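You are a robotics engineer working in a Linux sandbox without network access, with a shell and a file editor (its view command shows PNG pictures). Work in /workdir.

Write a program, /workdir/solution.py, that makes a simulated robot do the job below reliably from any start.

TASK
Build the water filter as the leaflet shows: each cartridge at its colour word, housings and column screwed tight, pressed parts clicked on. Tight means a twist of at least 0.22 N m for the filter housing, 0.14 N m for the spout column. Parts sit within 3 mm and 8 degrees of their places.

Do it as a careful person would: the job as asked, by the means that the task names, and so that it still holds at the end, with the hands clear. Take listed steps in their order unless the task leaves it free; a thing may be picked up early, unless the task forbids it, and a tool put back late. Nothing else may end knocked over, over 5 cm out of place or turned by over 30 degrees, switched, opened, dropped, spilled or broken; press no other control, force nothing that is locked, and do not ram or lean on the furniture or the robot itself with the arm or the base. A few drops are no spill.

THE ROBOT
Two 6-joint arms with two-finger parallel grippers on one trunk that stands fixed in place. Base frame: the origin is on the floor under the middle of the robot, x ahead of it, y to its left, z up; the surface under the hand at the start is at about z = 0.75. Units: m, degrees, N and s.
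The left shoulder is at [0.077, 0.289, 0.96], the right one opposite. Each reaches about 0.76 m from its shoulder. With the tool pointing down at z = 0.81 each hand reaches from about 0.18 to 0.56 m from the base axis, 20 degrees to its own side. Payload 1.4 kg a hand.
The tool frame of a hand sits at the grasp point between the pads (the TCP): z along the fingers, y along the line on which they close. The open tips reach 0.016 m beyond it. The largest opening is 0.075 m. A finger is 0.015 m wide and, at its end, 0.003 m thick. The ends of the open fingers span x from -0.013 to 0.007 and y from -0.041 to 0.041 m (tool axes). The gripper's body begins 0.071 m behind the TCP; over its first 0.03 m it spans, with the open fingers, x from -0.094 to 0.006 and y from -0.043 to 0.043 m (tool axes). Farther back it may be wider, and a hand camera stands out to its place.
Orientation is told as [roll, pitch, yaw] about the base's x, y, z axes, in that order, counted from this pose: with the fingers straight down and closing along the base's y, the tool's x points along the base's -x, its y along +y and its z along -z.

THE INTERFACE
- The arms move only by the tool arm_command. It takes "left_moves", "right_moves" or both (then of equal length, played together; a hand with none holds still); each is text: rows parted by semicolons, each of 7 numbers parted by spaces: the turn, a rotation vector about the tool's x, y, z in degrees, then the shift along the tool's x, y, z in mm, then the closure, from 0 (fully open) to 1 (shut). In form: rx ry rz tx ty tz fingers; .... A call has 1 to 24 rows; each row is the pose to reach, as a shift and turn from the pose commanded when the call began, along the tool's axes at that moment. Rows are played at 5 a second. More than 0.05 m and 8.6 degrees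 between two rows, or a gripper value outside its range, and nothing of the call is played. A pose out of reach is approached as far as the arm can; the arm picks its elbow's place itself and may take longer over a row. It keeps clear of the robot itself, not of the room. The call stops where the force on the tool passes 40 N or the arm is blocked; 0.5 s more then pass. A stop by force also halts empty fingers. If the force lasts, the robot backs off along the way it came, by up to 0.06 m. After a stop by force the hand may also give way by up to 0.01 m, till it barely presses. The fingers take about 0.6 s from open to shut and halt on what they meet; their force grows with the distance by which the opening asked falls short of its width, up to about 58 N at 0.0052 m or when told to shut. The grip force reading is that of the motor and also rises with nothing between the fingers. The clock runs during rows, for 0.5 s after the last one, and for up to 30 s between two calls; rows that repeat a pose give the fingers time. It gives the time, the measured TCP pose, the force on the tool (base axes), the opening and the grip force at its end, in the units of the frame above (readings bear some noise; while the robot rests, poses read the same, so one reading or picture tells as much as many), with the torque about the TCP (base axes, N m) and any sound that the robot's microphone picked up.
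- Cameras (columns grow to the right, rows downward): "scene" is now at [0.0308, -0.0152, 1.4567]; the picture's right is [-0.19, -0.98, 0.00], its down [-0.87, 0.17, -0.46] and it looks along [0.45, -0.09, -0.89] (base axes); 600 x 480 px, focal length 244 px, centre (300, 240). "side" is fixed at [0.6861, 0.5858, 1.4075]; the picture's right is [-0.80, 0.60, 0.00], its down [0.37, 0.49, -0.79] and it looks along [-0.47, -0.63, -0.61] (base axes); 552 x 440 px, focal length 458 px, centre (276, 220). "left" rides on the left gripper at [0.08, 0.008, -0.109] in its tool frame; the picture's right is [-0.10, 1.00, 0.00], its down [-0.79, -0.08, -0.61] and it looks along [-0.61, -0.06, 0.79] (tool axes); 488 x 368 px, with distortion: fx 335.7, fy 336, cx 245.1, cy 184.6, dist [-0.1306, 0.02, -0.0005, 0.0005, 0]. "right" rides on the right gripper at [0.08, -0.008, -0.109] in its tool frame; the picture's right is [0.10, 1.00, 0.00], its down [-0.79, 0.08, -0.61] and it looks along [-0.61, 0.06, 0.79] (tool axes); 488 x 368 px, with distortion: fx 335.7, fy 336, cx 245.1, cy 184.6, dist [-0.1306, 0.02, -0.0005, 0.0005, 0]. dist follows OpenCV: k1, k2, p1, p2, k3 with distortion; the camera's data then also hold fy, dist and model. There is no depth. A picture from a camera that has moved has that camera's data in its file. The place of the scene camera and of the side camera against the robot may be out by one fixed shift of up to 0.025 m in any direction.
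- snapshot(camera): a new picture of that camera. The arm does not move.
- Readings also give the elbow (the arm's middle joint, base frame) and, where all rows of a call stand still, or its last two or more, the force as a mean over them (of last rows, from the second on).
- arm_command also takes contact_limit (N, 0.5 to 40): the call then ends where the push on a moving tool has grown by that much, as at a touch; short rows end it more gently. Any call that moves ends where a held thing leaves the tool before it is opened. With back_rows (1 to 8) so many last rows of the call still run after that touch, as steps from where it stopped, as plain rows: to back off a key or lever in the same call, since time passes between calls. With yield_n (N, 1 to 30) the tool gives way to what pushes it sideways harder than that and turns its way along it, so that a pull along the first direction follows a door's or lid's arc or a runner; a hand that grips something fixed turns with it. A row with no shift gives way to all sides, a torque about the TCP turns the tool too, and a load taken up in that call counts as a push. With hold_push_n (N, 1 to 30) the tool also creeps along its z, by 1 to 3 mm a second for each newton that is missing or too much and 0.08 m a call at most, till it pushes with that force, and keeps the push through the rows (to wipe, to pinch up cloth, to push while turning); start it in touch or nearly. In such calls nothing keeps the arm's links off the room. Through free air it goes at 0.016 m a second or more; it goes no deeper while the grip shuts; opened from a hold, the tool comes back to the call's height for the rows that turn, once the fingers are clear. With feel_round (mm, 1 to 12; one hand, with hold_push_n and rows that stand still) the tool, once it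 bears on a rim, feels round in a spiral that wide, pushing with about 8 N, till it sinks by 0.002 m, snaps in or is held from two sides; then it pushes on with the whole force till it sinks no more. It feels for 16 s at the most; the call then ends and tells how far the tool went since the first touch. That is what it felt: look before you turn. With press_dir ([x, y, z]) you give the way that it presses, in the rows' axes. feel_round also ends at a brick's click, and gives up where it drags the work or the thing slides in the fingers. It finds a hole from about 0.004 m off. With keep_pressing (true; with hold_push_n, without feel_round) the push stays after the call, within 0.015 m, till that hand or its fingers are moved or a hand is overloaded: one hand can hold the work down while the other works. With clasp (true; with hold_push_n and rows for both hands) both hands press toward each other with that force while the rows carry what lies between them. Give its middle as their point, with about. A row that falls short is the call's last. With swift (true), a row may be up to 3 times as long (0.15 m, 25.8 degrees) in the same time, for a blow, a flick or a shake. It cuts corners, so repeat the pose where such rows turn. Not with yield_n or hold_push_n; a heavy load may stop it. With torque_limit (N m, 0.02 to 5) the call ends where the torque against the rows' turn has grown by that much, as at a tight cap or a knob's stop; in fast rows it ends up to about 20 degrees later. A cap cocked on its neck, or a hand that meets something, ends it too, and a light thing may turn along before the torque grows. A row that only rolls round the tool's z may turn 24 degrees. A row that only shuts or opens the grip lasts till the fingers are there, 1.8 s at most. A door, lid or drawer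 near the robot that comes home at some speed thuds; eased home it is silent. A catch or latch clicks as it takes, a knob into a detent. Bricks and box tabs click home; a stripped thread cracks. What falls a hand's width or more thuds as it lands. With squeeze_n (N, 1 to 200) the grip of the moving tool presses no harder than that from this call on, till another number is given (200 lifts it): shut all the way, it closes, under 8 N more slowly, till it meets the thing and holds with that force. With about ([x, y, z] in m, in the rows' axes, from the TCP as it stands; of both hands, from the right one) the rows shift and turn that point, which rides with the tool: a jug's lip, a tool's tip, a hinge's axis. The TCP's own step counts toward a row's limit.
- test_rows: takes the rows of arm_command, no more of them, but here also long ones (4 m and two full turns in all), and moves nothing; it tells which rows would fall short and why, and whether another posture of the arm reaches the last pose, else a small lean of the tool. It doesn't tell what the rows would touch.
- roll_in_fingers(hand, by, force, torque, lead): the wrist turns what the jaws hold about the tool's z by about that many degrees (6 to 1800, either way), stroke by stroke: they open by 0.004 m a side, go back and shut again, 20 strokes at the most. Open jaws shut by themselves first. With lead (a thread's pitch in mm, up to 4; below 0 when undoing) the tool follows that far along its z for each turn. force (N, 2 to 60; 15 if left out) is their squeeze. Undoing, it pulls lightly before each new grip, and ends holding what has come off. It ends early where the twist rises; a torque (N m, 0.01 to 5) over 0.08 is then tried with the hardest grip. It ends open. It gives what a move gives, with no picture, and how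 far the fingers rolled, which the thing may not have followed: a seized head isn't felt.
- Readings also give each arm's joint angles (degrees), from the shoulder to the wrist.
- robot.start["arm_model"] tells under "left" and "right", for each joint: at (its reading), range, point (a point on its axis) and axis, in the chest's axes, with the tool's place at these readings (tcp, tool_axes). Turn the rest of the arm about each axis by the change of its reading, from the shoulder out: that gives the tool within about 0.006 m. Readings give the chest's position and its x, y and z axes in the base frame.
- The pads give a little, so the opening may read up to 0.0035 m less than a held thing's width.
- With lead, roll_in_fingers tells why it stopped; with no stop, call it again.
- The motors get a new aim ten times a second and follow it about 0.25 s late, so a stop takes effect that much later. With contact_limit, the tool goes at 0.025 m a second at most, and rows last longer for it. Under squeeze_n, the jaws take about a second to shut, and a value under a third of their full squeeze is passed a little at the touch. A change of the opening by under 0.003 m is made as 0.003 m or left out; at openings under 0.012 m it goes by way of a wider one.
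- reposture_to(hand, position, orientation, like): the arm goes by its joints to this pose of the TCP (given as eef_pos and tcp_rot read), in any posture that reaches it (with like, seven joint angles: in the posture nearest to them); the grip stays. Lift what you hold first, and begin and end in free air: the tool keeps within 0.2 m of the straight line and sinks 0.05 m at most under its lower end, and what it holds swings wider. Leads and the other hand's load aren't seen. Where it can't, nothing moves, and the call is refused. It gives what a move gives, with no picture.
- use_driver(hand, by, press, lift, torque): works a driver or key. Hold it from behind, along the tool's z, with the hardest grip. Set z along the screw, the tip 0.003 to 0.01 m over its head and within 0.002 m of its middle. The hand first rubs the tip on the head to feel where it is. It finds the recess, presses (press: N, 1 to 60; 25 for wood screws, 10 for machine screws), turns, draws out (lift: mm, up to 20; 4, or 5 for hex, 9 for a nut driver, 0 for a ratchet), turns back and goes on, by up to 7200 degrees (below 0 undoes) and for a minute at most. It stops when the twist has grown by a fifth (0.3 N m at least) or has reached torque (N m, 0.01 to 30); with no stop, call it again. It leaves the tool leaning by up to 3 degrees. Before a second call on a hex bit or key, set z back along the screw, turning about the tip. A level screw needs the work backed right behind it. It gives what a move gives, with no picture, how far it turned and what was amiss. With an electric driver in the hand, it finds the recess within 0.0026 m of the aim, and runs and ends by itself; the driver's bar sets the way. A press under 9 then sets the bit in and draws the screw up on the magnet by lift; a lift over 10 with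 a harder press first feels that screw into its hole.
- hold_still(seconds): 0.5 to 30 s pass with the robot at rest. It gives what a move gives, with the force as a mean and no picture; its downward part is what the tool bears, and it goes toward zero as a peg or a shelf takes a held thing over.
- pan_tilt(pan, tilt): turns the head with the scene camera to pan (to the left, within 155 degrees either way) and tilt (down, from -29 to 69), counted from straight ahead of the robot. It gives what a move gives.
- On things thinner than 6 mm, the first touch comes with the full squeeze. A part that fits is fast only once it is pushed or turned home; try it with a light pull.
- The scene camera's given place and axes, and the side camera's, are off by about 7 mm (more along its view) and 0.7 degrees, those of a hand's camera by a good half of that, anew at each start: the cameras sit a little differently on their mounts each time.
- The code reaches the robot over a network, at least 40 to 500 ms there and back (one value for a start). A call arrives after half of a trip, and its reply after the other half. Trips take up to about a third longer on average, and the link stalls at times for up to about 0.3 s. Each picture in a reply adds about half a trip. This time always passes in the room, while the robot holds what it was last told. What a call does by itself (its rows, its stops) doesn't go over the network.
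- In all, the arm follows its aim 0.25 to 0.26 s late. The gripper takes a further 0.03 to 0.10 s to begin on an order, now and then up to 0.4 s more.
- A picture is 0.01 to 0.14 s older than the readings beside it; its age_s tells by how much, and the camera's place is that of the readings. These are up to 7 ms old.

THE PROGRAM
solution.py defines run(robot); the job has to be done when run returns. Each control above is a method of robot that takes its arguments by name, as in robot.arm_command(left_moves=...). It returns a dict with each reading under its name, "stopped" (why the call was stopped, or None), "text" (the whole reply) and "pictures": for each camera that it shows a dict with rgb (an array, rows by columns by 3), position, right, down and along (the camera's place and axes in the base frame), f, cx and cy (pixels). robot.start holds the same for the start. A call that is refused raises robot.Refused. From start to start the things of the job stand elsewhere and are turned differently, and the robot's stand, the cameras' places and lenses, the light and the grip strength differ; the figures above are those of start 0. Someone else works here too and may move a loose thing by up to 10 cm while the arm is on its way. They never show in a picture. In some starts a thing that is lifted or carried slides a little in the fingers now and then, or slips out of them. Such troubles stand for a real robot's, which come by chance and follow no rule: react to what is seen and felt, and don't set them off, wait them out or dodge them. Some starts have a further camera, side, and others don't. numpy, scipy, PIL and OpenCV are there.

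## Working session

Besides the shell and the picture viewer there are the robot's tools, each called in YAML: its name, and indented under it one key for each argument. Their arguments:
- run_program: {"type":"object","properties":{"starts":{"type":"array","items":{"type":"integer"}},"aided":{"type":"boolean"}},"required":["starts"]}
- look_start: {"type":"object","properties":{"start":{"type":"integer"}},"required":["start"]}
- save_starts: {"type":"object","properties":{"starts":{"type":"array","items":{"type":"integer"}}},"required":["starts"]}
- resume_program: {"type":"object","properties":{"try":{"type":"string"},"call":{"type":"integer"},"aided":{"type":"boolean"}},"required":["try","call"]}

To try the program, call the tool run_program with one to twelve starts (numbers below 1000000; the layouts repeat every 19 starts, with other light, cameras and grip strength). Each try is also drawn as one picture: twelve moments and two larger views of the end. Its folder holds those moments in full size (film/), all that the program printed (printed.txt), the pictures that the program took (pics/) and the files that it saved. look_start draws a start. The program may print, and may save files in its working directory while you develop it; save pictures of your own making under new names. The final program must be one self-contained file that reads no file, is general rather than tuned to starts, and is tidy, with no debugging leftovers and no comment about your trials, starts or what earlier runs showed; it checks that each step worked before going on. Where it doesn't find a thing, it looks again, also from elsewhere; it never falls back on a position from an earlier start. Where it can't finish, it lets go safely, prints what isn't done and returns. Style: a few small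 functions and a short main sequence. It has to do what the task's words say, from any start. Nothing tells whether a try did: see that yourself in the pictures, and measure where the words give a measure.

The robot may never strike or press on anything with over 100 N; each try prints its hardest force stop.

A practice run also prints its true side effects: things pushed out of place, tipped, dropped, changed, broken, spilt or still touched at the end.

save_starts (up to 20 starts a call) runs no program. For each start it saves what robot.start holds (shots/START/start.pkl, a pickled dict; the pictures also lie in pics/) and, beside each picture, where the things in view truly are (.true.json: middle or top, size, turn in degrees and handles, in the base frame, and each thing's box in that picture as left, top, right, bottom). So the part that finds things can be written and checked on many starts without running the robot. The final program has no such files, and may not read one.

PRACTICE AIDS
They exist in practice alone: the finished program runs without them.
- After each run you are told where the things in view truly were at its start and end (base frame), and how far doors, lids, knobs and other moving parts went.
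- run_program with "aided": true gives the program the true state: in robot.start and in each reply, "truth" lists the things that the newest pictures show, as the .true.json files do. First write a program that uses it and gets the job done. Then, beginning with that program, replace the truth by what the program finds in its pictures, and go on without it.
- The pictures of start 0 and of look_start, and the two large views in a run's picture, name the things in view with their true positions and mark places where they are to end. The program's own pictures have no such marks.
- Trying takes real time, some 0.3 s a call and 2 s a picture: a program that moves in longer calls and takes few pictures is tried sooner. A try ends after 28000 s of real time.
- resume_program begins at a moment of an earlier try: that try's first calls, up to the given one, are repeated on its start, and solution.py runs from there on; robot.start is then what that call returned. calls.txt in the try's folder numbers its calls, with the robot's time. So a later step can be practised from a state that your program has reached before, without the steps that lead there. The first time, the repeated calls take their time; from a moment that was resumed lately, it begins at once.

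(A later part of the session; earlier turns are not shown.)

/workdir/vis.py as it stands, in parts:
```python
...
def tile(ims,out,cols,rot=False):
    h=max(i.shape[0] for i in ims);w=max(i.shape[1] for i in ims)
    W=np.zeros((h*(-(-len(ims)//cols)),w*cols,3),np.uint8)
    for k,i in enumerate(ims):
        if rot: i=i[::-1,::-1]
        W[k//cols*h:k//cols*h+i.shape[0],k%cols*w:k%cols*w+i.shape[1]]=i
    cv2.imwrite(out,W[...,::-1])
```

run_program:
  starts: [361,362,366,375,379,381]

```text
start 361: the program ran to its end; ended at 1622 s after 738 calls; force stops 0; side effects: none; picture: runs/043_start361/film.png
truly, at the start (base frame, m): filter base middle [0.35, -0.09, 0.776], turned -90.0 degrees; housing seal middle [0.384, -0.273, 0.76], turned 130.0 degrees; sediment cartridge middle [0.3, 0.205, 0.808], turned -90.0 degrees; cartridge cap middle [0.205, 0.295, 0.761], turned -90.0 degrees; housing seal middle [0.411, -0.383, 0.763], turned -91.0 degrees; carbon cartridge middle [0.3, 0.115, 0.808], turned -90.0 degrees; cartridge cap middle [0.205, 0.205, 0.761], turned -90.0 degrees; housing seal middle [0.384, -0.475, 0.762], turned -113.0 degrees; mineral cartridge middle [0.3, 0.295, 0.808], turned -90.0 degrees; cartridge cap middle [0.205, 0.115, 0.761], turned -90.0 degrees; inlet strainer middle [0.213, -0.28, 0.764], turned -91.0 degrees; flow limiter middle [0.308, -0.281, 0.764], turned -91.0 degrees; filter housing middle [0.425, 0.299, 0.82], turned -16.0 degrees; filter housing middle [0.519, 0.199, 0.816], turned 158.0 degrees; filter housing middle [0.4, 0.115, 0.82], turned -90.0 degrees; inlet elbow middle [0.22, -0.345, 0.772], turned -91.0 degrees
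truly, at the end (base frame, m): filter base middle [0.343, -0.094, 0.776], turned -94.0 degrees; housing seal middle [0.359, -0.177, 0.782], turned 81.0 degrees; sediment cartridge middle [0.373, -0.014, 0.834], turned -104.0 degrees; cartridge cap middle [0.373, -0.015, 0.887], turned -179.0 degrees; housing seal middle [0.365, -0.096, 0.782], turned 9.0 degrees; carbon cartridge middle [0.366, -0.096, 0.834], turned -106.0 degrees; cartridge cap middle [0.366, -0.096, 0.887], turned 151.0 degrees; housing seal middle [0.372, -0.014, 0.782], turned 7.0 degrees; mineral cartridge middle [0.36, -0.178, 0.834], turned -105.0 degrees; cartridge cap middle [0.36, -0.177, 0.887], turned -1.0 degrees; inlet strainer middle [0.305, -0.049, 0.79], turned 105.0 degrees; flow limiter middle [0.298, -0.132, 0.79], turned 14.0 degrees; filter housing middle [0.372, -0.014, 0.851], turned -69.0 degrees; filter housing middle [0.366, -0.096, 0.851], turned 105.0 degrees; filter housing middle [0.359, -0.177, 0.851], turned -99.0 degrees; inlet elbow middle [0.298, -0.049, 0.799], turned -94.0 degrees

start 362: the program ran to its end; ended at 1893 s after 850 calls; force stops 0; side effects: none; picture: runs/043_start362/film.png
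truly, at the start (base frame, m): filter base middle [0.55, -0.14, 0.776], turned -90.0 degrees; housing seal middle [0.59, -0.348, 0.763], turned -91.0 degrees; sediment cartridge middle [0.49, 0.153, 0.808], turned -88.0 degrees; cartridge cap middle [0.392, 0.239, 0.761], turned -88.0 degrees; housing seal middle [0.664, -0.197, 0.752], turned 16.0 degrees; carbon cartridge middle [0.493, 0.063, 0.808], turned -88.0 degrees; cartridge cap middle [0.395, 0.149, 0.761], turned -88.0 degrees; housing seal middle [0.586, -0.528, 0.763], turned -91.0 degrees; mineral cartridge middle [0.486, 0.243, 0.808], turned -88.0 degrees; cartridge cap middle [0.398, 0.059, 0.761], turned -88.0 degrees; inlet strainer middle [0.391, -0.334, 0.764], turned -91.0 degrees; flow limiter middle [0.486, -0.336, 0.764], turned -91.0 degrees; filter housing middle [0.609, 0.269, 0.82], turned -164.0 degrees; filter housing middle [0.59, 0.157, 0.82], turned -88.0 degrees; filter housing middle [0.593, 0.067, 0.82], turned -88.0 degrees; inlet elbow middle [0.397, -0.399, 0.772], turned -91.0 degrees
truly, at the end (base frame, m): filter base middle [0.542, -0.143, 0.776], turned -94.0 degrees; housing seal middle [0.559, -0.227, 0.782], turned -18.0 degrees; sediment cartridge middle [0.57, -0.063, 0.834], turned -107.0 degrees; cartridge cap middle [0.57, -0.063, 0.887], turned -124.0 degrees; housing seal middle [0.57, -0.063, 0.782], turned -14.0 degrees; carbon cartridge middle [0.565, -0.145, 0.834], turned -120.0 degrees; cartridge cap middle [0.565, -0.145, 0.887], turned -120.0 degrees; housing seal middle [0.565, -0.145, 0.782], turned -24.0 degrees; mineral cartridge middle [0.56, -0.227, 0.834], turned -118.0 degrees; cartridge cap middle [0.56, -0.227, 0.887], turned -132.0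 degrees; filter housing middle [0.571, -0.063, 0.851], turned 169.0 degrees; filter housing middle [0.565, -0.145, 0.851], turned -112.0 degrees; filter housing middle [0.559, -0.227, 0.851], turned -97.0 degrees; inlet elbow middle [0.497, -0.099, 0.799], turned -94.0 degrees; spout column middle [0.498, -0.181, 0.817], turned -132.0 degrees; swivel spout middle [0.469, -0.179, 0.885], turned -95.0 degrees

start 366: the program ran to its end; ended at 1619 s after 732 calls; force stops 0; side effects: none; picture: runs/043_start366/film.png
truly, at the start (base frame, m): filter base middle [0.387, -0.032, 0.776], turned 3.0 degrees; housing seal middle [0.378, -0.204, 0.76], turned 30.0 degrees; sediment cartridge middle [0.3, 0.303, 0.808], turned -93.0 degrees; cartridge cap middle [0.21, 0.398, 0.761], turned -93.0 degrees; housing seal middle [0.405, -0.285, 0.763], turned -90.0 degrees; carbon cartridge middle [0.295, 0.213, 0.808], turned -93.0 degrees; cartridge cap middle [0.205, 0.308, 0.761], turned -93.0 degrees; housing seal middle [0.405, -0.375, 0.763], turned -90.0 degrees; mineral cartridge middle [0.304, 0.393, 0.808], turned -93.0 degrees; cartridge cap middle [0.201, 0.218, 0.761], turned -93.0 degrees; flow limiter middle [0.3, -0.185, 0.764], turned -90.0 degrees; filter housing middle [0.428, 0.479, 0.816], turned -66.0 degrees; filter housing middle [0.4, 0.298, 0.82], turned -93.0 degrees; filter housing middle [0.395, 0.208, 0.82], turned -93.0 degrees; inlet elbow middle [0.213, -0.25, 0.772], turned -90.0 degrees; spout column middle [0.269, -0.251, 0.79], turned -25.0 degrees
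truly, at the end (base frame, m): filter base middle [0.385, -0.027, 0.776], turned 6.0 degrees; housing seal middle [0.3, -0.013, 0.782], turned 15.0 degrees; sediment cartridge middle [0.3, -0.012, 0.834], turned -154.0 degrees; cartridge cap middle [0.382, -0.005, 0.887], turned 118.0 degrees; housing seal middle [0.383, -0.005, 0.782], turned -113.0 degrees; carbon cartridge middle [0.382, -0.005, 0.834], turned -108.0 degrees; cartridge cap middle [0.465, 0.003, 0.887], turned -76.0 degrees; housing seal middle [0.463, 0.003, 0.782], turned 10.0 degrees; mineral cartridge middle [0.464, 0.003, 0.834], turned -137.0 degrees; cartridge cap middle [0.3, -0.012, 0.887], turned 162.0 degrees; filter housing middle [0.464, 0.004, 0.851], turned -121.0 degrees; filter housing middle [0.382, -0.005, 0.851], turned -92.0 degrees; filter housing middle [0.301, -0.013, 0.851], turned -131.0 degrees; inlet elbow middle [0.348, -0.079, 0.799], turned 5.0 degrees; spout column middle [0.429, -0.064, 0.817], turned 6.0 degrees; swivel spout middle [0.433, -0.093, 0.885], turned 6.0 degrees

start 375: the program ran to its end; ended at 1550 s after 783 calls; force stops 0; side effects: none; picture: runs/043_start375/film.png
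truly, at the start (base frame, m): filter base middle [0.5, -0.04, 0.776], turned -90.0 degrees; housing seal middle [0.619, -0.135, 0.752], turned 66.0 degrees; sediment cartridge middle [0.45, 0.255, 0.808], turned -90.0 degrees; cartridge cap middle [0.355, 0.345, 0.761], turned -90.0 degrees; housing seal middle [0.566, -0.281, 0.76], turned 86.0 degrees; carbon cartridge middle [0.45, 0.165, 0.808], turned -90.0 degrees; cartridge cap middle [0.355, 0.255, 0.761], turned -90.0 degrees; housing seal middle [0.534, -0.444, 0.76], turned 17.0 degrees; mineral cartridge middle [0.45, 0.345, 0.808], turned -90.0 degrees; cartridge cap middle [0.355, 0.165, 0.761], turned -90.0 degrees; inlet strainer middle [0.355, -0.235, 0.764], turned -90.0 degrees; flow limiter middle [0.45, -0.235, 0.764], turned -90.0 degrees; filter housing middle [0.544, 0.462, 0.816], turned -4.0 degrees; filter housing middle [0.55, 0.255, 0.82], turned -90.0 degrees; filter housing middle [0.55, 0.165, 0.82], turned -90.0 degrees; inlet elbow middle [0.363, -0.3, 0.772], turned -90.0 degrees
truly, at the end (base frame, m): filter base middle [0.487, -0.033, 0.776], turned -89.0 degrees; housing seal middle [0.512, -0.115, 0.782], turned 40.0 degrees; sediment cartridge middle [0.508, 0.05, 0.834], turned -122.0 degrees; cartridge cap middle [0.507, 0.049, 0.887], turned -137.0 degrees; housing seal middle [0.511, -0.032, 0.782], turned -170.0 degrees; carbon cartridge middle [0.51, -0.033, 0.834], turned -121.0 degrees; cartridge cap middle [0.509, -0.032, 0.887], turned -141.0 degrees; housing seal middle [0.508, 0.049, 0.782], turned 160.0 degrees; mineral cartridge middle [0.513, -0.115, 0.834], turned -151.0 degrees; cartridge cap middle [0.513, -0.115, 0.887], turned -135.0 degrees;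 inlet strainer middle [0.446, 0.007, 0.79], turned -60.0 degrees; flow limiter middle [0.447, -0.075, 0.79], turned -72.0 degrees; filter housing middle [0.509, 0.05, 0.851], turned -40.0 degrees; filter housing middle [0.51, -0.032, 0.851], turned -133.0 degrees; filter housing middle [0.512, -0.114, 0.851], turned -84.0 degrees; inlet elbow middle [0.439, 0.007, 0.799], turned -89.0 degrees

start 379: the program ran to its end; ended at 1851 s after 778 calls; force stops 0; side effects: none; picture: runs/043_start379/film.png
truly, at the start (base frame, m): filter base middle [0.5, -0.14, 0.776], turned -90.0 degrees; housing seal middle [0.611, -0.219, 0.752], turned 175.0 degrees; sediment cartridge middle [0.426, 0.152, 0.808], turned -89.0 degrees; cartridge cap middle [0.33, 0.24, 0.761], turned -89.0 degrees; housing seal middle [0.565, -0.355, 0.764], turned -63.0 degrees; carbon cartridge middle [0.428, 0.062, 0.808], turned -89.0 degrees; cartridge cap middle [0.331, 0.15, 0.761], turned -89.0 degrees; housing seal middle [0.512, -0.529, 0.762], turned -113.0 degrees; mineral cartridge middle [0.425, 0.242, 0.808], turned -89.0 degrees; cartridge cap middle [0.333, 0.06, 0.761], turned -89.0 degrees; inlet strainer middle [0.332, -0.334, 0.764], turned -91.0 degrees; flow limiter middle [0.427, -0.335, 0.764], turned -91.0 degrees; filter housing middle [0.506, 0.244, 0.82], turned -127.0 degrees; filter housing middle [0.526, 0.153, 0.82], turned -89.0 degrees; filter housing middle [0.528, 0.063, 0.82], turned -89.0 degrees; inlet elbow middle [0.339, -0.399, 0.772], turned -91.0 degrees
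truly, at the end (base frame, m): filter base middle [0.497, -0.142, 0.776], turned -91.0 degrees; housing seal middle [0.52, -0.142, 0.782], turned 153.0 degrees; sediment cartridge middle [0.521, -0.061, 0.834], turned -106.0 degrees; cartridge cap middle [0.52, -0.061, 0.887], turned -121.0 degrees; housing seal middle [0.518, -0.225, 0.782], turned 12.0 degrees; carbon cartridge middle [0.519, -0.143, 0.834], turned -108.0 degrees; cartridge cap middle [0.519, -0.142, 0.887], turned -129.0 degrees; housing seal middle [0.522, -0.061, 0.782], turned -12.0 degrees; mineral cartridge middle [0.518, -0.225, 0.834], turned -104.0 degrees; cartridge cap middle [0.518, -0.225, 0.887], turned -119.0 degrees; filter housing middle [0.521, -0.061, 0.851], turned -137.0 degrees; filter housing middle [0.52, -0.143, 0.851], turned -103.0 degrees; filter housing middle [0.518, -0.225, 0.851], turned -114.0 degrees; inlet elbow middle [0.449, -0.1, 0.799], turned -91.0 degrees; spout column middle [0.455, -0.183, 0.817], turned -46.0 degrees; swivel spout middle [0.426, -0.182, 0.885], turned -91.0 degrees

start 381: the program ran to its end; ended at 1531 s after 672 calls; force stops 0; side effects: none; picture: runs/043_start381/film.png
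truly, at the start (base frame, m): filter base middle [0.55, -0.14, 0.776], turned -90.0 degrees; housing seal middle [0.59, -0.348, 0.763], turned -91.0 degrees; sediment cartridge middle [0.49, 0.153, 0.808], turned -88.0 degrees; cartridge cap middle [0.392, 0.239, 0.761], turned -88.0 degrees; housing seal middle [0.664, -0.197, 0.752], turned 16.0 degrees; carbon cartridge middle [0.493, 0.063, 0.808], turned -88.0 degrees; cartridge cap middle [0.395, 0.149, 0.761], turned -88.0 degrees; housing seal middle [0.586, -0.528, 0.763], turned -91.0 degrees; mineral cartridge middle [0.486, 0.243, 0.808], turned -88.0 degrees; cartridge cap middle [0.398, 0.059, 0.761], turned -88.0 degrees; inlet strainer middle [0.391, -0.334, 0.764], turned -91.0 degrees; flow limiter middle [0.486, -0.336, 0.764], turned -91.0 degrees; filter housing middle [0.609, 0.269, 0.82], turned -164.0 degrees; filter housing middle [0.59, 0.157, 0.82], turned -88.0 degrees; filter housing middle [0.593, 0.067, 0.82], turned -88.0 degrees; inlet elbow middle [0.397, -0.399, 0.772], turned -91.0 degrees
truly, at the end (base frame, m): filter base middle [0.542, -0.139, 0.776], turned -89.0 degrees; housing seal middle [0.565, -0.22, 0.782], turned -7.0 degrees; sediment cartridge middle [0.563, -0.056, 0.834], turned -107.0 degrees; cartridge cap middle [0.563, -0.056, 0.887], turned -121.0 degrees; housing seal middle [0.565, -0.139, 0.782], turned 5.0 degrees; carbon cartridge middle [0.564, -0.139, 0.834], turned -121.0 degrees; cartridge cap middle [0.564, -0.139, 0.887], turned -120.0 degrees; housing seal middle [0.564, -0.057, 0.782], turned 4.0 degrees; mineral cartridge middle [0.566, -0.22, 0.834], turned -103.0 degrees; cartridge cap middle [0.566, -0.221, 0.887], turned -133.0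 degrees; filter housing middle [0.564, -0.057, 0.851], turned 171.0 degrees; filter housing middle [0.565, -0.139, 0.851], turned -107.0 degrees; filter housing middle [0.565, -0.221, 0.851], turned -95.0 degrees; inlet elbow middle [0.493, -0.098, 0.799], turned -90.0 degrees; spout column middle [0.501, -0.18, 0.817], turned -132.0 degrees; swivel spout middle [0.472, -0.18, 0.885], turned -90.0 degrees
```

```bash
cd /workdir && for d in runs/043_*; do echo $d; cat $d/printed.txt; ls $d/film | tail -3; done; cat pm.py | head -40; cat vis.py | head -40
```

```text
runs/043_start361
09_1138s.png
10_1407s.png
11_1622s.png
runs/043_start362
09_1372s.png
10_1606s.png
11_1893s.png
runs/043_start366
09_1184s.png
10_1383s.png
11_1619s.png
runs/043_start375
09_1090s.png
10_1342s.png
11_1550s.png
runs/043_start379
09_1345s.png
10_1571s.png
11_1851s.png
runs/043_start381
09_1126s.png
10_1316s.png
11_1531s.png
import sys,glob,cv2,numpy as np
from PIL import Image
from vis import tile
run,a,b=sys.argv[1],int(sys.argv[2]),int(sys.argv[3]);cols=int(sys.argv[4]);s=float(sys.argv[5]);box=eval(sys.argv[6]) if len(sys.argv)>6 else None
F=sorted(glob.glob(f'runs/{run}/pics/*.png'),key=lambda f:int(f.split('/')[-1].split('_')[0]))[a:b or None];ims=[]
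for f in F:
    im=np.array(Image.open(f).convert('RGB'))[::-1,::-1]
    if box: im=im[box[1]:box[3],box[0]:box[2]]
    im=np.clip(im*200./np.percentile(im,97),0,255).astype(np.uint8);im=cv2.resize(im,None,fx=s,fy=s,interpolation=cv2.INTER_CUBIC);cv2.putText(im,f.split('/')[-1][:-4],(4,18),0,.6,(255,255,0),2);ims.append(im)
tile(ims,'v/a.png',cols)
import numpy as np, cv2, pickle
from scipy.spatial.transform import Rotation as Ro
np.set_printoptions(precision=4,suppress=True,linewidth=200)
R0=np.diag([-1.,1,-1])
def rpy2R(r): return Ro.from_euler('xyz',r,degrees=True).as_matrix()@R0
def T_(R,p):
    T=np.eye(4);T[:3,:3]=R;T[:3,3]=p;return T
def ortho(M):
    u,_,v=np.linalg.svd(M);return u@v
def camT(pic): return T_(ortho(np.array([pic['right'],pic['down'],pic['along']]).T),pic['position'])
def toolT(r,h): return T_(rpy2R(r[h+'_tcp_rot']),r[h+'_eef_pos'])
def expT(x): return T_(Ro.from_rotvec(x[:3]).as_matrix(),x[3:6])
def logT(T): return np.r_[Ro.from_matrix(T[:3,:3]).as_rotvec(),T[:3,3]]
def proj(pic,T,P):
    c=(np.asarray(P)-T[:3,3])@T[:3,:3]; x=c[...,0]/c[...,2]; y=c[...,1]/c[...,2]
    k1,k2,p1,p2,k3=pic.get('dist',np.zeros(5)); r2=x*x+y*y; s=1+k1*r2+k2*r2*r2
    return np.stack([pic['f']*(x*s+2*p1*x*y+p2*(r2+2*x*x))+pic['cx'],pic.get('fy',pic['f'])*(y*s+p1*(r2+2*y*y)+2*p2*x*y)+pic['cy']],-1)
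def rays(pic,T,uv):
    K=np.array([[pic['f'],0,pic['cx']],[0,pic.get('fy',pic['f']),pic['cy']],[0,0,1]])
    n=cv2.undistortPoints(np.asarray(uv,float).reshape(-1,1,2),K,np.array(pic.get('dist',np.zeros(5)),float)).reshape(-1,2)
    return np.c_[n,np.ones(len(n))]@T[:3,:3].T
def onplane(pic,T,uv,z):
    d=rays(pic,T,uv); return T[:3,3]+d*((z-T[2,3])/d[:,2:3])
def snaps(path):
    return [(l[1],l[2],l[3],l[4]['pictures'][l[1]]) for l in pickle.load(open(path,'rb')) if l[0]=='snap']
def show(rgb,out,s=3,box=None,grid=None,gain=1.5,pts=()):
    im=np.clip(rgb*float(gain),0,255).astype(np.uint8); x0,y0,x1,y1=box or (0,0,im.shape[1],im.shape[0])
    im=cv2.resize(im[y0:y1,x0:x1],None,fx=s,fy=s,interpolation=cv2.INTER_CUBIC)
    for P,col in pts:
        for u,v in np.reshape(P,(-1,2)):
            if np.isfinite(u+v) and abs(u)+abs(v)<1e4: cv2.circle(im,(int(((u-x0+.5)*s-.5)*16),int(((v-y0+.5)*s-.5)*16)),14,col,-1,cv2.LINE_AA,4)
    if grid:
        for x in range(-(-x0//grid)*grid,x1,grid): cv2.putText(im,str(x),(int((x-x0+.5)*s),12),0,.4,(255,255,0)); cv2.line(im,(int((x-x0+.5)*s),0),(int((x-x0+.5)*s),20),(255,255,0))
        for y in range(-(-y0//grid)*grid,y1,grid): cv2.putText(im,str(y),(0,int((y-y0+.5)*s)),0,.4,(255,255,0)); cv2.line(im,(0,int((y-y0+.5)*s)),(20,int((y-y0+.5)*s)),(255,255,0))
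    if out: cv2.imwrite(out,im[...,::-1])
    return im
def tile(ims,out,cols,rot=False):
    h=max(i.shape[0] for i in ims);w=max(i.shape[1] for i in ims)
    W=np.zeros((h*(-(-len(ims)//cols)),w*cols,3),np.uint8)
    for k,i in enumerate(ims):
```

```bash
cd /workdir && python3 -c "
import glob,numpy as np,cv2
from PIL import Image
from vis import tile
ims=[]
for d in sorted(glob.glob('runs/043_*')):
    im=np.array(Image.open(sorted(glob.glob(d+'/film/*.png'))[-1]).convert('RGB')); s=660/im.shape[1]
    im=cv2.resize(im,None,fx=s,fy=s,interpolation=cv2.INTER_AREA); cv2.putText(im,d[-3:],(4,20),0,.7,(255,255,0),2); ims.append(im)
tile(ims,'v/end43.png',3)
"; nproc; for d in runs/043_*; do stat -c '%y %n' $d/film.png; done
```

```text
2
1970-01-01 00:00:00.000000000 +0000 runs/043_start361/film.png
1970-01-01 00:00:00.000000000 +0000 runs/043_start362/film.png
1970-01-01 00:00:00.000000000 +0000 runs/043_start366/film.png
1970-01-01 00:00:00.000000000 +0000 runs/043_start375/film.png
1970-01-01 00:00:00.000000000 +0000 runs/043_start379/film.png
1970-01-01 00:00:00.000000000 +0000 runs/043_start381/film.png
```

View /workdir/v/end43.png

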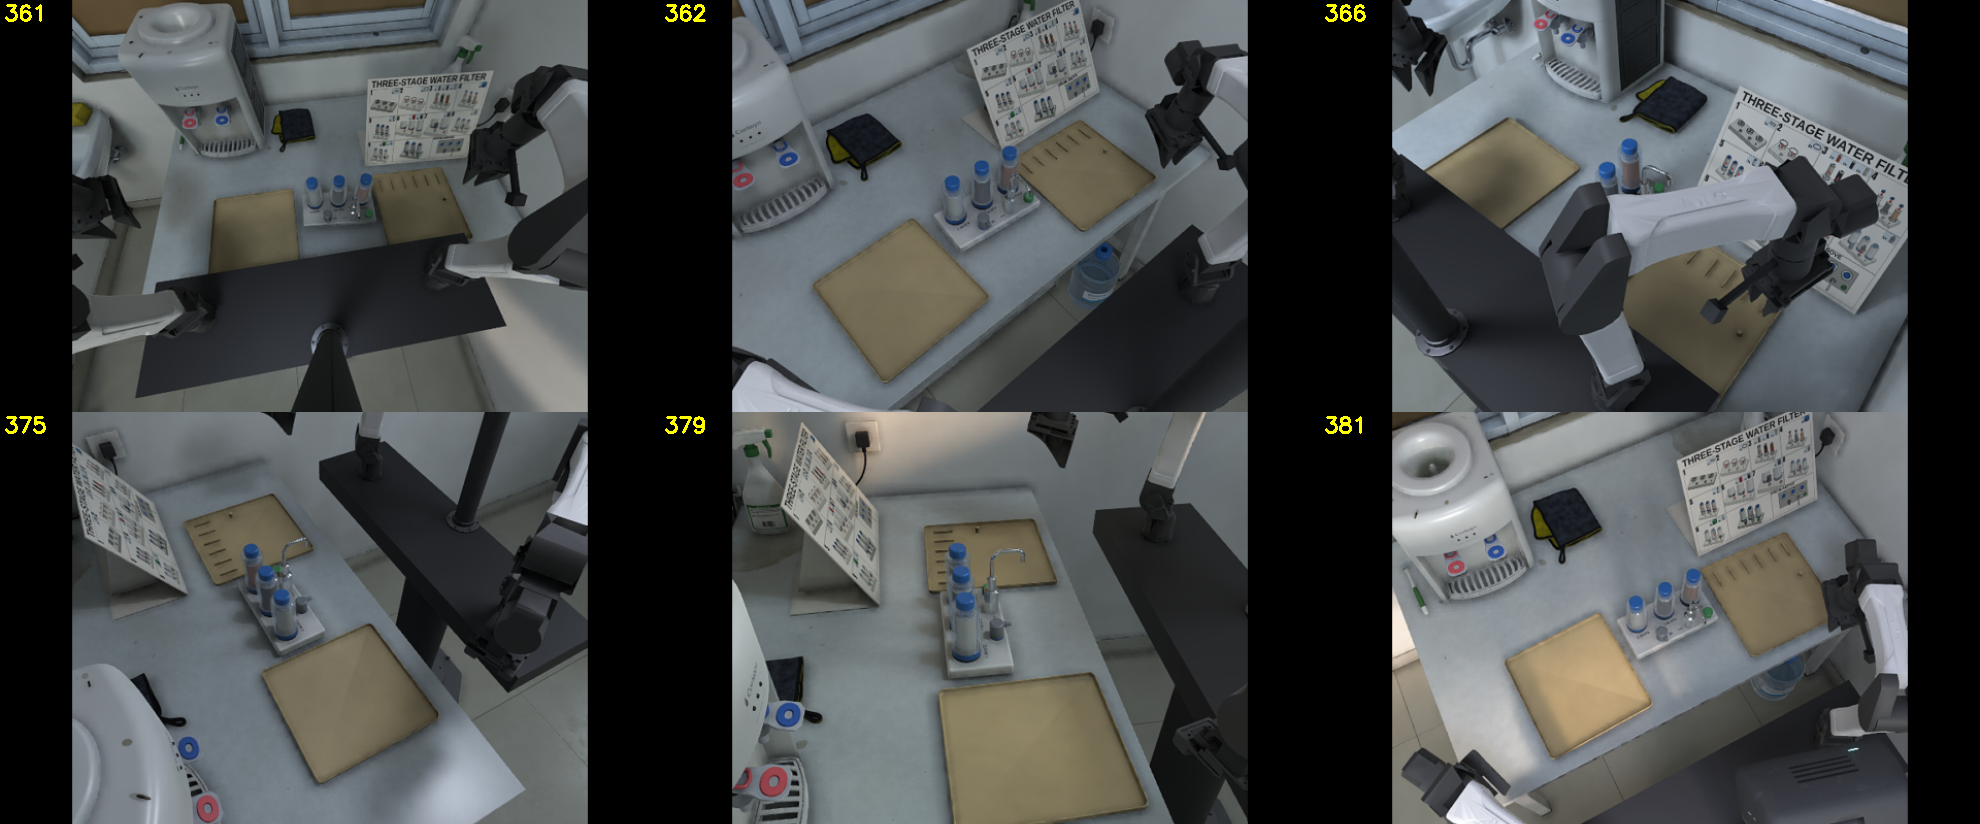

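run_program:
  starts: [363,364,365,367]

```text
start 363: the program ran to its end; ended at 1384 s after 679 calls; force stops 0; side effects: none; picture: runs/044_start363/film.png
truly, at the start (base frame, m): filter base middle [0.5, -0.14, 0.776], turned -90.0 degrees; housing seal middle [0.555, -0.345, 0.763], turned -90.0 degrees; sediment cartridge middle [0.45, 0.155, 0.808], turned -90.0 degrees; cartridge cap middle [0.355, 0.245, 0.761], turned -90.0 degrees; housing seal middle [0.555, -0.435, 0.763], turned -90.0 degrees; carbon cartridge middle [0.45, 0.065, 0.808], turned -90.0 degrees; cartridge cap middle [0.355, 0.155, 0.761], turned -90.0 degrees; housing seal middle [0.545, -0.55, 0.761], turned -75.0 degrees; mineral cartridge middle [0.45, 0.245, 0.808], turned -90.0 degrees; cartridge cap middle [0.355, 0.065, 0.761], turned -90.0 degrees; inlet strainer middle [0.355, -0.335, 0.764], turned -90.0 degrees; flow limiter middle [0.45, -0.335, 0.764], turned -90.0 degrees; filter housing middle [0.527, 0.238, 0.82], turned -117.0 degrees; filter housing middle [0.658, 0.18, 0.816], turned 36.0 degrees; filter housing middle [0.55, 0.065, 0.82], turned -90.0 degrees; inlet elbow middle [0.363, -0.4, 0.772], turned -90.0 degrees
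truly, at the end (base frame, m): filter base middle [0.497, -0.141, 0.776], turned -90.0 degrees; housing seal middle [0.52, -0.223, 0.782], turned -11.0 degrees; sediment cartridge middle [0.52, -0.059, 0.834], turned -124.0 degrees; cartridge cap middle [0.52, -0.059, 0.887], turned -123.0 degrees; housing seal middle [0.519, -0.141, 0.782], turned -13.0 degrees; carbon cartridge middle [0.52, -0.141, 0.834], turned -120.0 degrees; cartridge cap middle [0.519, -0.141, 0.887], turned -135.0 degrees; housing seal middle [0.52, -0.059, 0.782], turned 75.0 degrees; mineral cartridge middle [0.519, -0.223, 0.834], turned -106.0 degrees; cartridge cap middle [0.518, -0.223, 0.887], turned -120.0 degrees; filter housing middle [0.521, -0.059, 0.851], turned -129.0 degrees; filter housing middle [0.52, -0.141, 0.851], turned -4.0 degrees; filter housing middle [0.519, -0.223, 0.851], turned -99.0 degrees; inlet elbow middle [0.449, -0.1, 0.799], turned -90.0 degrees; spout column middle [0.456, -0.182, 0.817], turned -140.0 degrees; swivel spout middle [0.427, -0.181, 0.885], turned -91.0 degrees

start 364: the program ran to its end; ended at 1490 s after 695 calls; force stops 0; side effects: none; picture: runs/044_start364/film.png
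truly, at the start (base frame, m): filter base middle [0.45, -0.09, 0.776], turned -90.0 degrees; housing seal middle [0.505, -0.295, 0.763], turned -90.0 degrees; sediment cartridge middle [0.4, 0.254, 0.808], turned 175.0 degrees; cartridge cap middle [0.328, 0.313, 0.761], turned -94.0 degrees; housing seal middle [0.505, -0.385, 0.763], turned -90.0 degrees; carbon cartridge middle [0.41, 0.126, 0.808], turned -94.0 degrees; cartridge cap middle [0.322, 0.223, 0.761], turned -94.0 degrees; housing seal middle [0.518, -0.474, 0.763], turned -113.0 degrees; mineral cartridge middle [0.423, 0.306, 0.808], turned -94.0 degrees; cartridge cap middle [0.315, 0.133, 0.761], turned -94.0 degrees; inlet strainer middle [0.305, -0.285, 0.764], turned -90.0 degrees; flow limiter middle [0.4, -0.285, 0.764], turned -90.0 degrees; filter housing middle [0.523, 0.299, 0.82], turned -94.0 degrees; filter housing middle [0.516, 0.209, 0.82], turned -94.0 degrees; filter housing middle [0.51, 0.119, 0.82], turned -94.0 degrees; inlet elbow middle [0.313, -0.35, 0.772], turned -90.0 degrees
truly, at the end (base frame, m): filter base middle [0.44, -0.086, 0.776], turned -89.0 degrees; housing seal middle [0.465, -0.168, 0.782], turned -122.0 degrees; sediment cartridge middle [0.461, -0.003, 0.834], turned 146.0 degrees; cartridge cap middle [0.46, -0.003, 0.887], turned -140.0 degrees; housing seal middle [0.463, -0.086, 0.782], turned 20.0 degrees; carbon cartridge middle [0.463, -0.085, 0.834], turned -125.0 degrees; cartridge cap middle [0.464, -0.085, 0.887], turned -125.0 degrees; housing seal middle [0.462, -0.004, 0.782], turned -1.0 degrees; mineral cartridge middle [0.466, -0.168, 0.834], turned -60.0 degrees; cartridge cap middle [0.466, -0.168, 0.887], turned -141.0 degrees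; flow limiter middle [0.4, -0.128, 0.79], turned -29.0 degrees; filter housing middle [0.461, -0.004, 0.851], turned -134.0 degrees; filter housing middle [0.463, -0.086, 0.851], turned -103.0 degrees; filter housing middle [0.465, -0.168, 0.851], turned -102.0 degrees; inlet elbow middle [0.391, -0.046, 0.799], turned -89.0 degrees; spout column middle [0.4, -0.128, 0.817], turned -34.0 degrees

start 365: the program ran to its end; ended at 1259 s after 597 calls; force stops 0; side effects: none; picture: runs/044_start365/film.png
truly, at the start (base frame, m): filter base middle [0.45, -0.04, 0.776], turned -90.0 degrees; housing seal middle [0.505, -0.245, 0.763], turned -90.0 degrees; sediment cartridge middle [0.39, 0.289, 0.808], turned -13.0 degrees; cartridge cap middle [0.305, 0.345, 0.761], turned -90.0 degrees; housing seal middle [0.505, -0.335, 0.763], turned -90.0 degrees; carbon cartridge middle [0.4, 0.165, 0.808], turned -90.0 degrees; cartridge cap middle [0.305, 0.255, 0.761], turned -90.0 degrees; housing seal middle [0.505, -0.425, 0.763], turned -90.0 degrees; mineral cartridge middle [0.4, 0.345, 0.808], turned -90.0 degrees; cartridge cap middle [0.305, 0.165, 0.761], turned -90.0 degrees; inlet strainer middle [0.305, -0.235, 0.764], turned -90.0 degrees; flow limiter middle [0.4, -0.235, 0.764], turned -90.0 degrees; filter housing middle [0.623, 0.341, 0.816], turned 94.0 degrees; filter housing middle [0.5, 0.255, 0.82], turned -90.0 degrees; filter housing middle [0.5, 0.165, 0.82], turned -90.0 degrees; inlet elbow middle [0.313, -0.3, 0.772], turned -90.0 degrees
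truly, at the end (base frame, m): filter base middle [0.444, -0.038, 0.776], turned -87.0 degrees; housing seal middle [0.471, -0.119, 0.782], turned -130.0 degrees; sediment cartridge middle [0.463, 0.045, 0.834], turned -41.0 degrees; cartridge cap middle [0.463, 0.045, 0.887], turned -153.0 degrees; housing seal middle [0.467, -0.037, 0.782], turned 22.0 degrees; carbon cartridge middle [0.467, -0.037, 0.834], turned -121.0 degrees; cartridge cap middle [0.466, -0.036, 0.887], turned -90.0 degrees; housing seal middle [0.464, 0.045, 0.782], turned 34.0 degrees; mineral cartridge middle [0.471, -0.118, 0.834], turned -76.0 degrees; cartridge cap middle [0.471, -0.118, 0.887], turned -134.0 degrees; inlet strainer middle [0.305, -0.235, 0.764], turned -90.0 degrees; flow limiter middle [0.4, -0.235, 0.764], turned -90.0 degrees; filter housing middle [0.746, 0.326, 0.806], turned 82.0 degrees; filter housing middle [0.467, -0.037, 0.851], turned -129.0 degrees; filter housing middle [0.471, -0.119, 0.851], turned -99.0 degrees; inlet elbow middle [0.313, -0.3, 0.772], turned -90.0 degrees
Stopped: no hand can get at the housing. Not mounted: housing, strainer, limiter, elbow, column, knob, spout

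start 367: the program ran to its end; ended at 1279 s after 666 calls; force stops 0; side effects: none; picture: runs/044_start367/film.png
truly, at the start (base frame, m): filter base middle [0.45, -0.19, 0.776], turned -90.0 degrees; housing seal middle [0.463, -0.371, 0.76], turned 65.0 degrees; sediment cartridge middle [0.4, 0.105, 0.808], turned -90.0 degrees; cartridge cap middle [0.305, 0.195, 0.761], turned -90.0 degrees; housing seal middle [0.489, -0.484, 0.763], turned -90.0 degrees; carbon cartridge middle [0.4, 0.015, 0.808], turned -90.0 degrees; cartridge cap middle [0.305, 0.105, 0.761], turned -90.0 degrees; housing seal middle [0.489, -0.596, 0.763], turned 170.0 degrees; mineral cartridge middle [0.4, 0.195, 0.808], turned -90.0 degrees; cartridge cap middle [0.305, 0.015, 0.761], turned -90.0 degrees; inlet strainer middle [0.289, -0.385, 0.764], turned -90.0 degrees; flow limiter middle [0.384, -0.384, 0.764], turned -90.0 degrees; filter housing middle [0.489, 0.184, 0.82], turned -179.0 degrees; filter housing middle [0.617, 0.101, 0.816], turned -116.0 degrees; filter housing middle [0.5, 0.015, 0.82], turned -90.0 degrees; inlet elbow middle [0.297, -0.45, 0.772], turned -90.0 degrees
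truly, at the end (base frame, m): filter base middle [0.446, -0.191, 0.776], turned -92.0 degrees; housing seal middle [0.466, -0.275, 0.782], turned 145.0 degrees; sediment cartridge middle [0.471, -0.11, 0.834], turned -120.0 degrees; cartridge cap middle [0.47, -0.109, 0.887], turned -120.0 degrees; housing seal middle [0.468, -0.193, 0.782], turned 4.0 degrees; carbon cartridge middle [0.469, -0.192, 0.834], turned -120.0 degrees; cartridge cap middle [0.469, -0.193, 0.887], turned -135.0 degrees; housing seal middle [0.471, -0.11, 0.782], turned -103.0 degrees; mineral cartridge middle [0.467, -0.274, 0.834], turned -149.0 degrees; cartridge cap middle [0.467, -0.274, 0.887], turned -135.0 degrees; inlet strainer middle [0.406, -0.149, 0.79], turned -2.0 degrees; flow limiter middle [0.404, -0.231, 0.79], turned -77.0 degrees; filter housing middle [0.469, -0.192, 0.851], turned 133.0 degrees; filter housing middle [0.471, -0.11, 0.851], turned -140.0 degrees; filter housing middle [0.466, -0.274, 0.851], turned -99.0 degrees; inlet elbow middle [0.399, -0.149, 0.799], turned -90.0 degrees
```

```bash
cd /workdir && cmp solution.py final_v5.py; for d in runs/044_*; do echo $d; cat $d/printed.txt; done; python3 -c "
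import glob,numpy as np,cv2
from PIL import Image
from vis import tile
ims=[]
for d in sorted(glob.glob('runs/044_*')):
    im=np.array(Image.open(sorted(glob.glob(d+'/film/*.png'))[-1]).convert('RGB')); s=900/im.shape[1]
    im=cv2.resize(im,None,fx=s,fy=s,interpolation=cv2.INTER_AREA); cv2.putText(im,d[-3:],(4,20),0,.7,(255,255,0),2); ims.append(im)
tile(ims,'v/end44.png',2)
"
```

```text
runs/044_start363
runs/044_start364
runs/044_start365
Stopped: no hand can get at the housing. Not mounted: housing, strainer, limiter, elbow, column, knob, spout
runs/044_start367
```

View /workdir/v/end44.png

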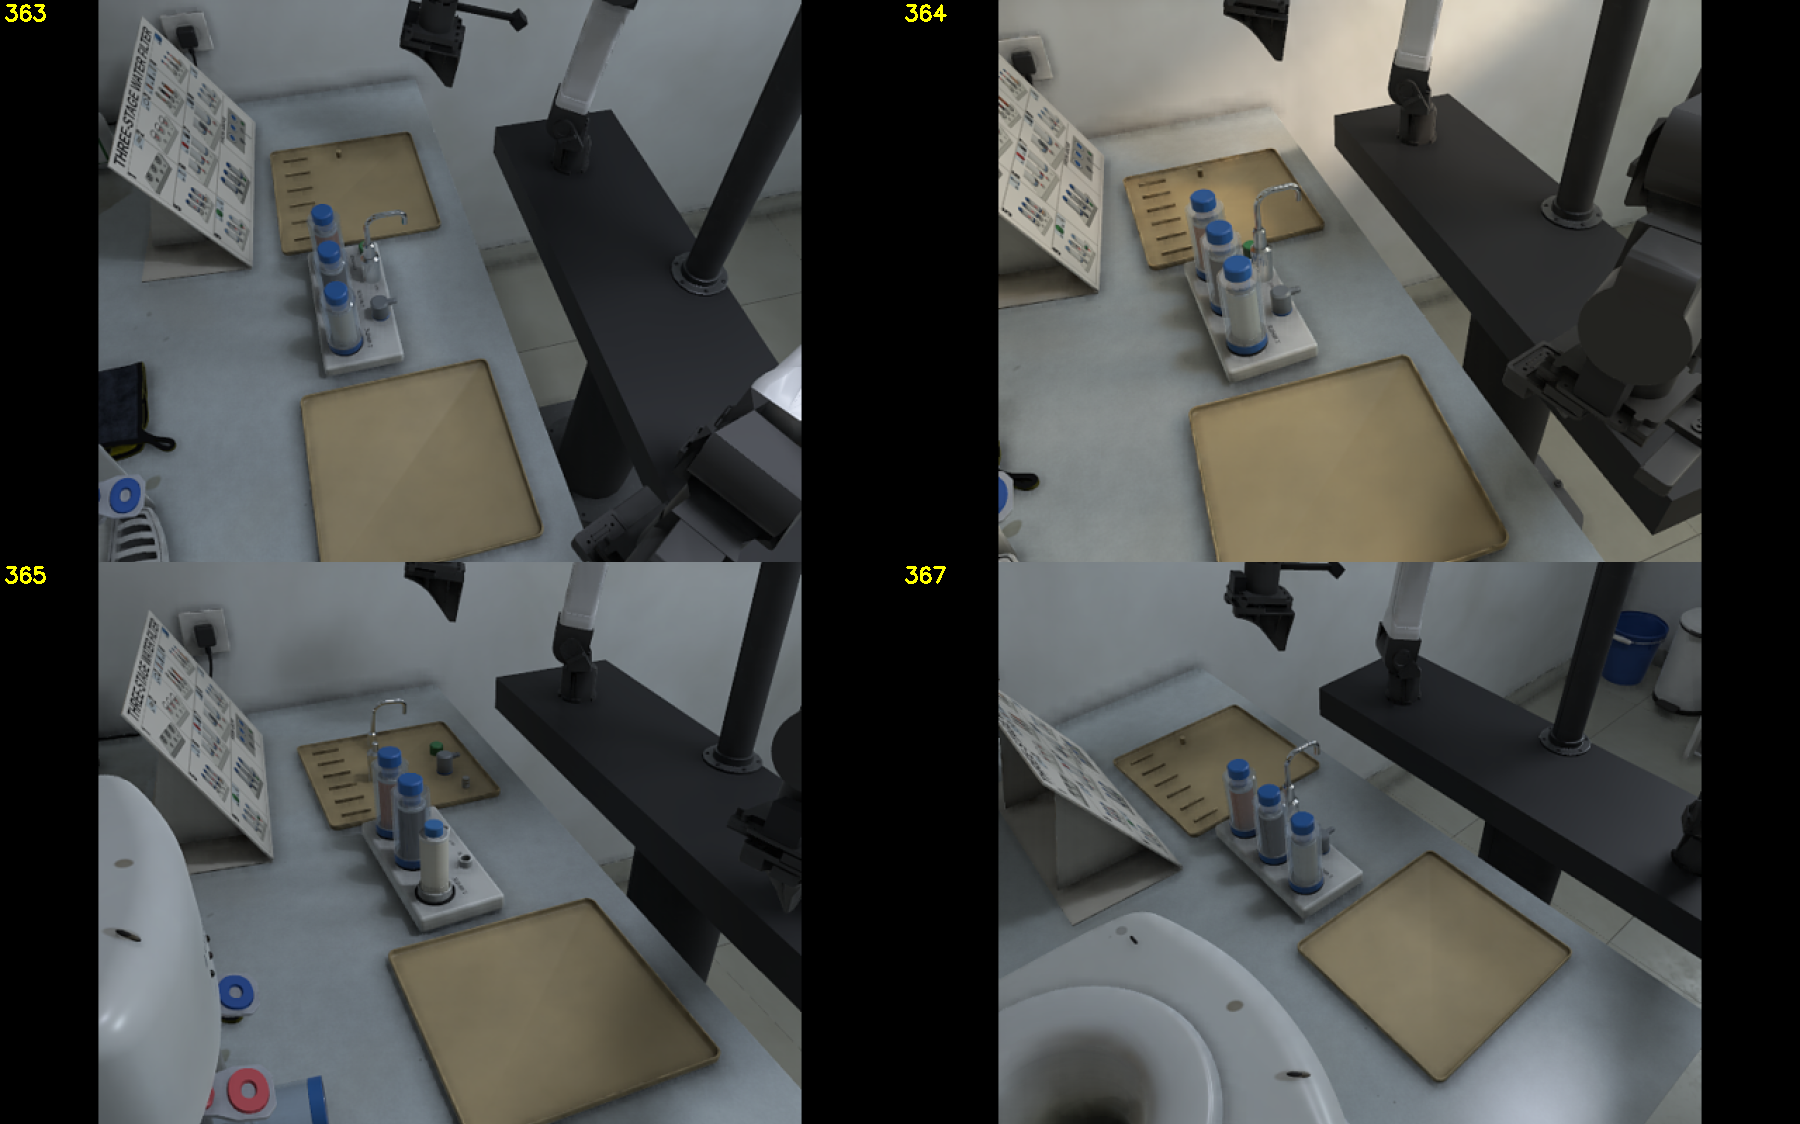

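```bash
cd /workdir && ls runs/044_start365/film; ls runs/044_start365/pics/*.png | wc -l; tail -75 runs/044_start365/calls.txt | cut -c1-170; python3 pm.py 044_start365 -24 0 6 .66; echo; for d in runs/043_* runs/044_*; do echo $d $(grep -ci 'thud' $d/calls.txt) $(grep -ci 'left the' $d/calls.txt); done
```

```text
00_0s.png
01_39s.png
02_76s.png
03_123s.png
04_204s.png
05_284s.png
06_446s.png
07_616s.png
08_807s.png
09_946s.png
10_1111s.png
11_1259s.png
152
523 1083.8 s arm_command
524 1083.8 s snapshot
525 1086.1 s arm_command
526 1086.2 s snapshot
527 1096.5 s arm_command
528 1097.3 s arm_command
529 1098.3 s arm_command
530 1099.1 s arm_command
531 1100.8 s arm_command
532 1100.9 s snapshot
533 1103.8 s arm_command
534 1103.9 s snapshot
535 1108.6 s arm_command
536 1108.7 s snapshot
537 1111.3 s arm_command
538 1111.4 s snapshot
539 1113.5 s arm_command
540 1113.6 s snapshot
541 1127.6 s arm_command
542 1133.4 s arm_command
543 1134.4 s arm_command
544 1134.5 s snapshot
545 1137.0 s arm_command
546 1137.1 s snapshot
547 1142.7 s arm_command
548 1143.7 s arm_command
549 1143.8 s snapshot
550 1145.4 s arm_command
551 1145.5 s snapshot
552 1147.8 s arm_command
553 1147.9 s snapshot
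554 1152.8 s arm_command
555 1152.9 s snapshot
556 1155.0 s arm_command
557 1155.0 s snapshot
558 1160.3 s arm_command
559 1160.4 s snapshot
560 1166.0 s arm_command
561 1168.6 s arm_command
562 1168.7 s snapshot
563 1171.3 s arm_command
564 1171.5 s snapshot
565 1173.9 s arm_command
566 1174.0 s snapshot
567 1177.5 s arm_command
568 1177.6 s snapshot
569 1180.3 s arm_command
570 1184.7 s arm_command
571 1184.8 s snapshot
572 1187.3 s arm_command
573 1187.4 s snapshot
574 1192.9 s arm_command
575 1193.9 s arm_command
576 1194.0 s snapshot
577 1197.7 s arm_command
578 1197.8 s snapshot
579 1199.9 s arm_command
580 1200.0 s snapshot
581 1205.5 s arm_command
582 1205.5 s snapshot
583 1211.1 s arm_command
584 1213.7 s arm_command
585 1213.8 s snapshot
586 1216.2 s arm_command
587 1216.3 s snapshot
588 1218.8 s arm_command
589 1218.9 s snapshot
590 1222.0 s arm_command
591 1222.1 s snapshot
592 1253.2 s arm_command
593 1254.0 s arm_command
594 1255.0 s arm_command
595 1255.8 s arm_command
596 1256.8 s arm_command
597 1259.1 s arm_command

runs/043_start361 0 0
runs/043_start362 0 0
runs/043_start366 0 0
runs/043_start375 0 0
runs/043_start379 0 0
runs/043_start381 0 0
runs/044_start363 0 0
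runs/044_start364 0 0
runs/044_start365 0 0
runs/044_start367 0 0
```

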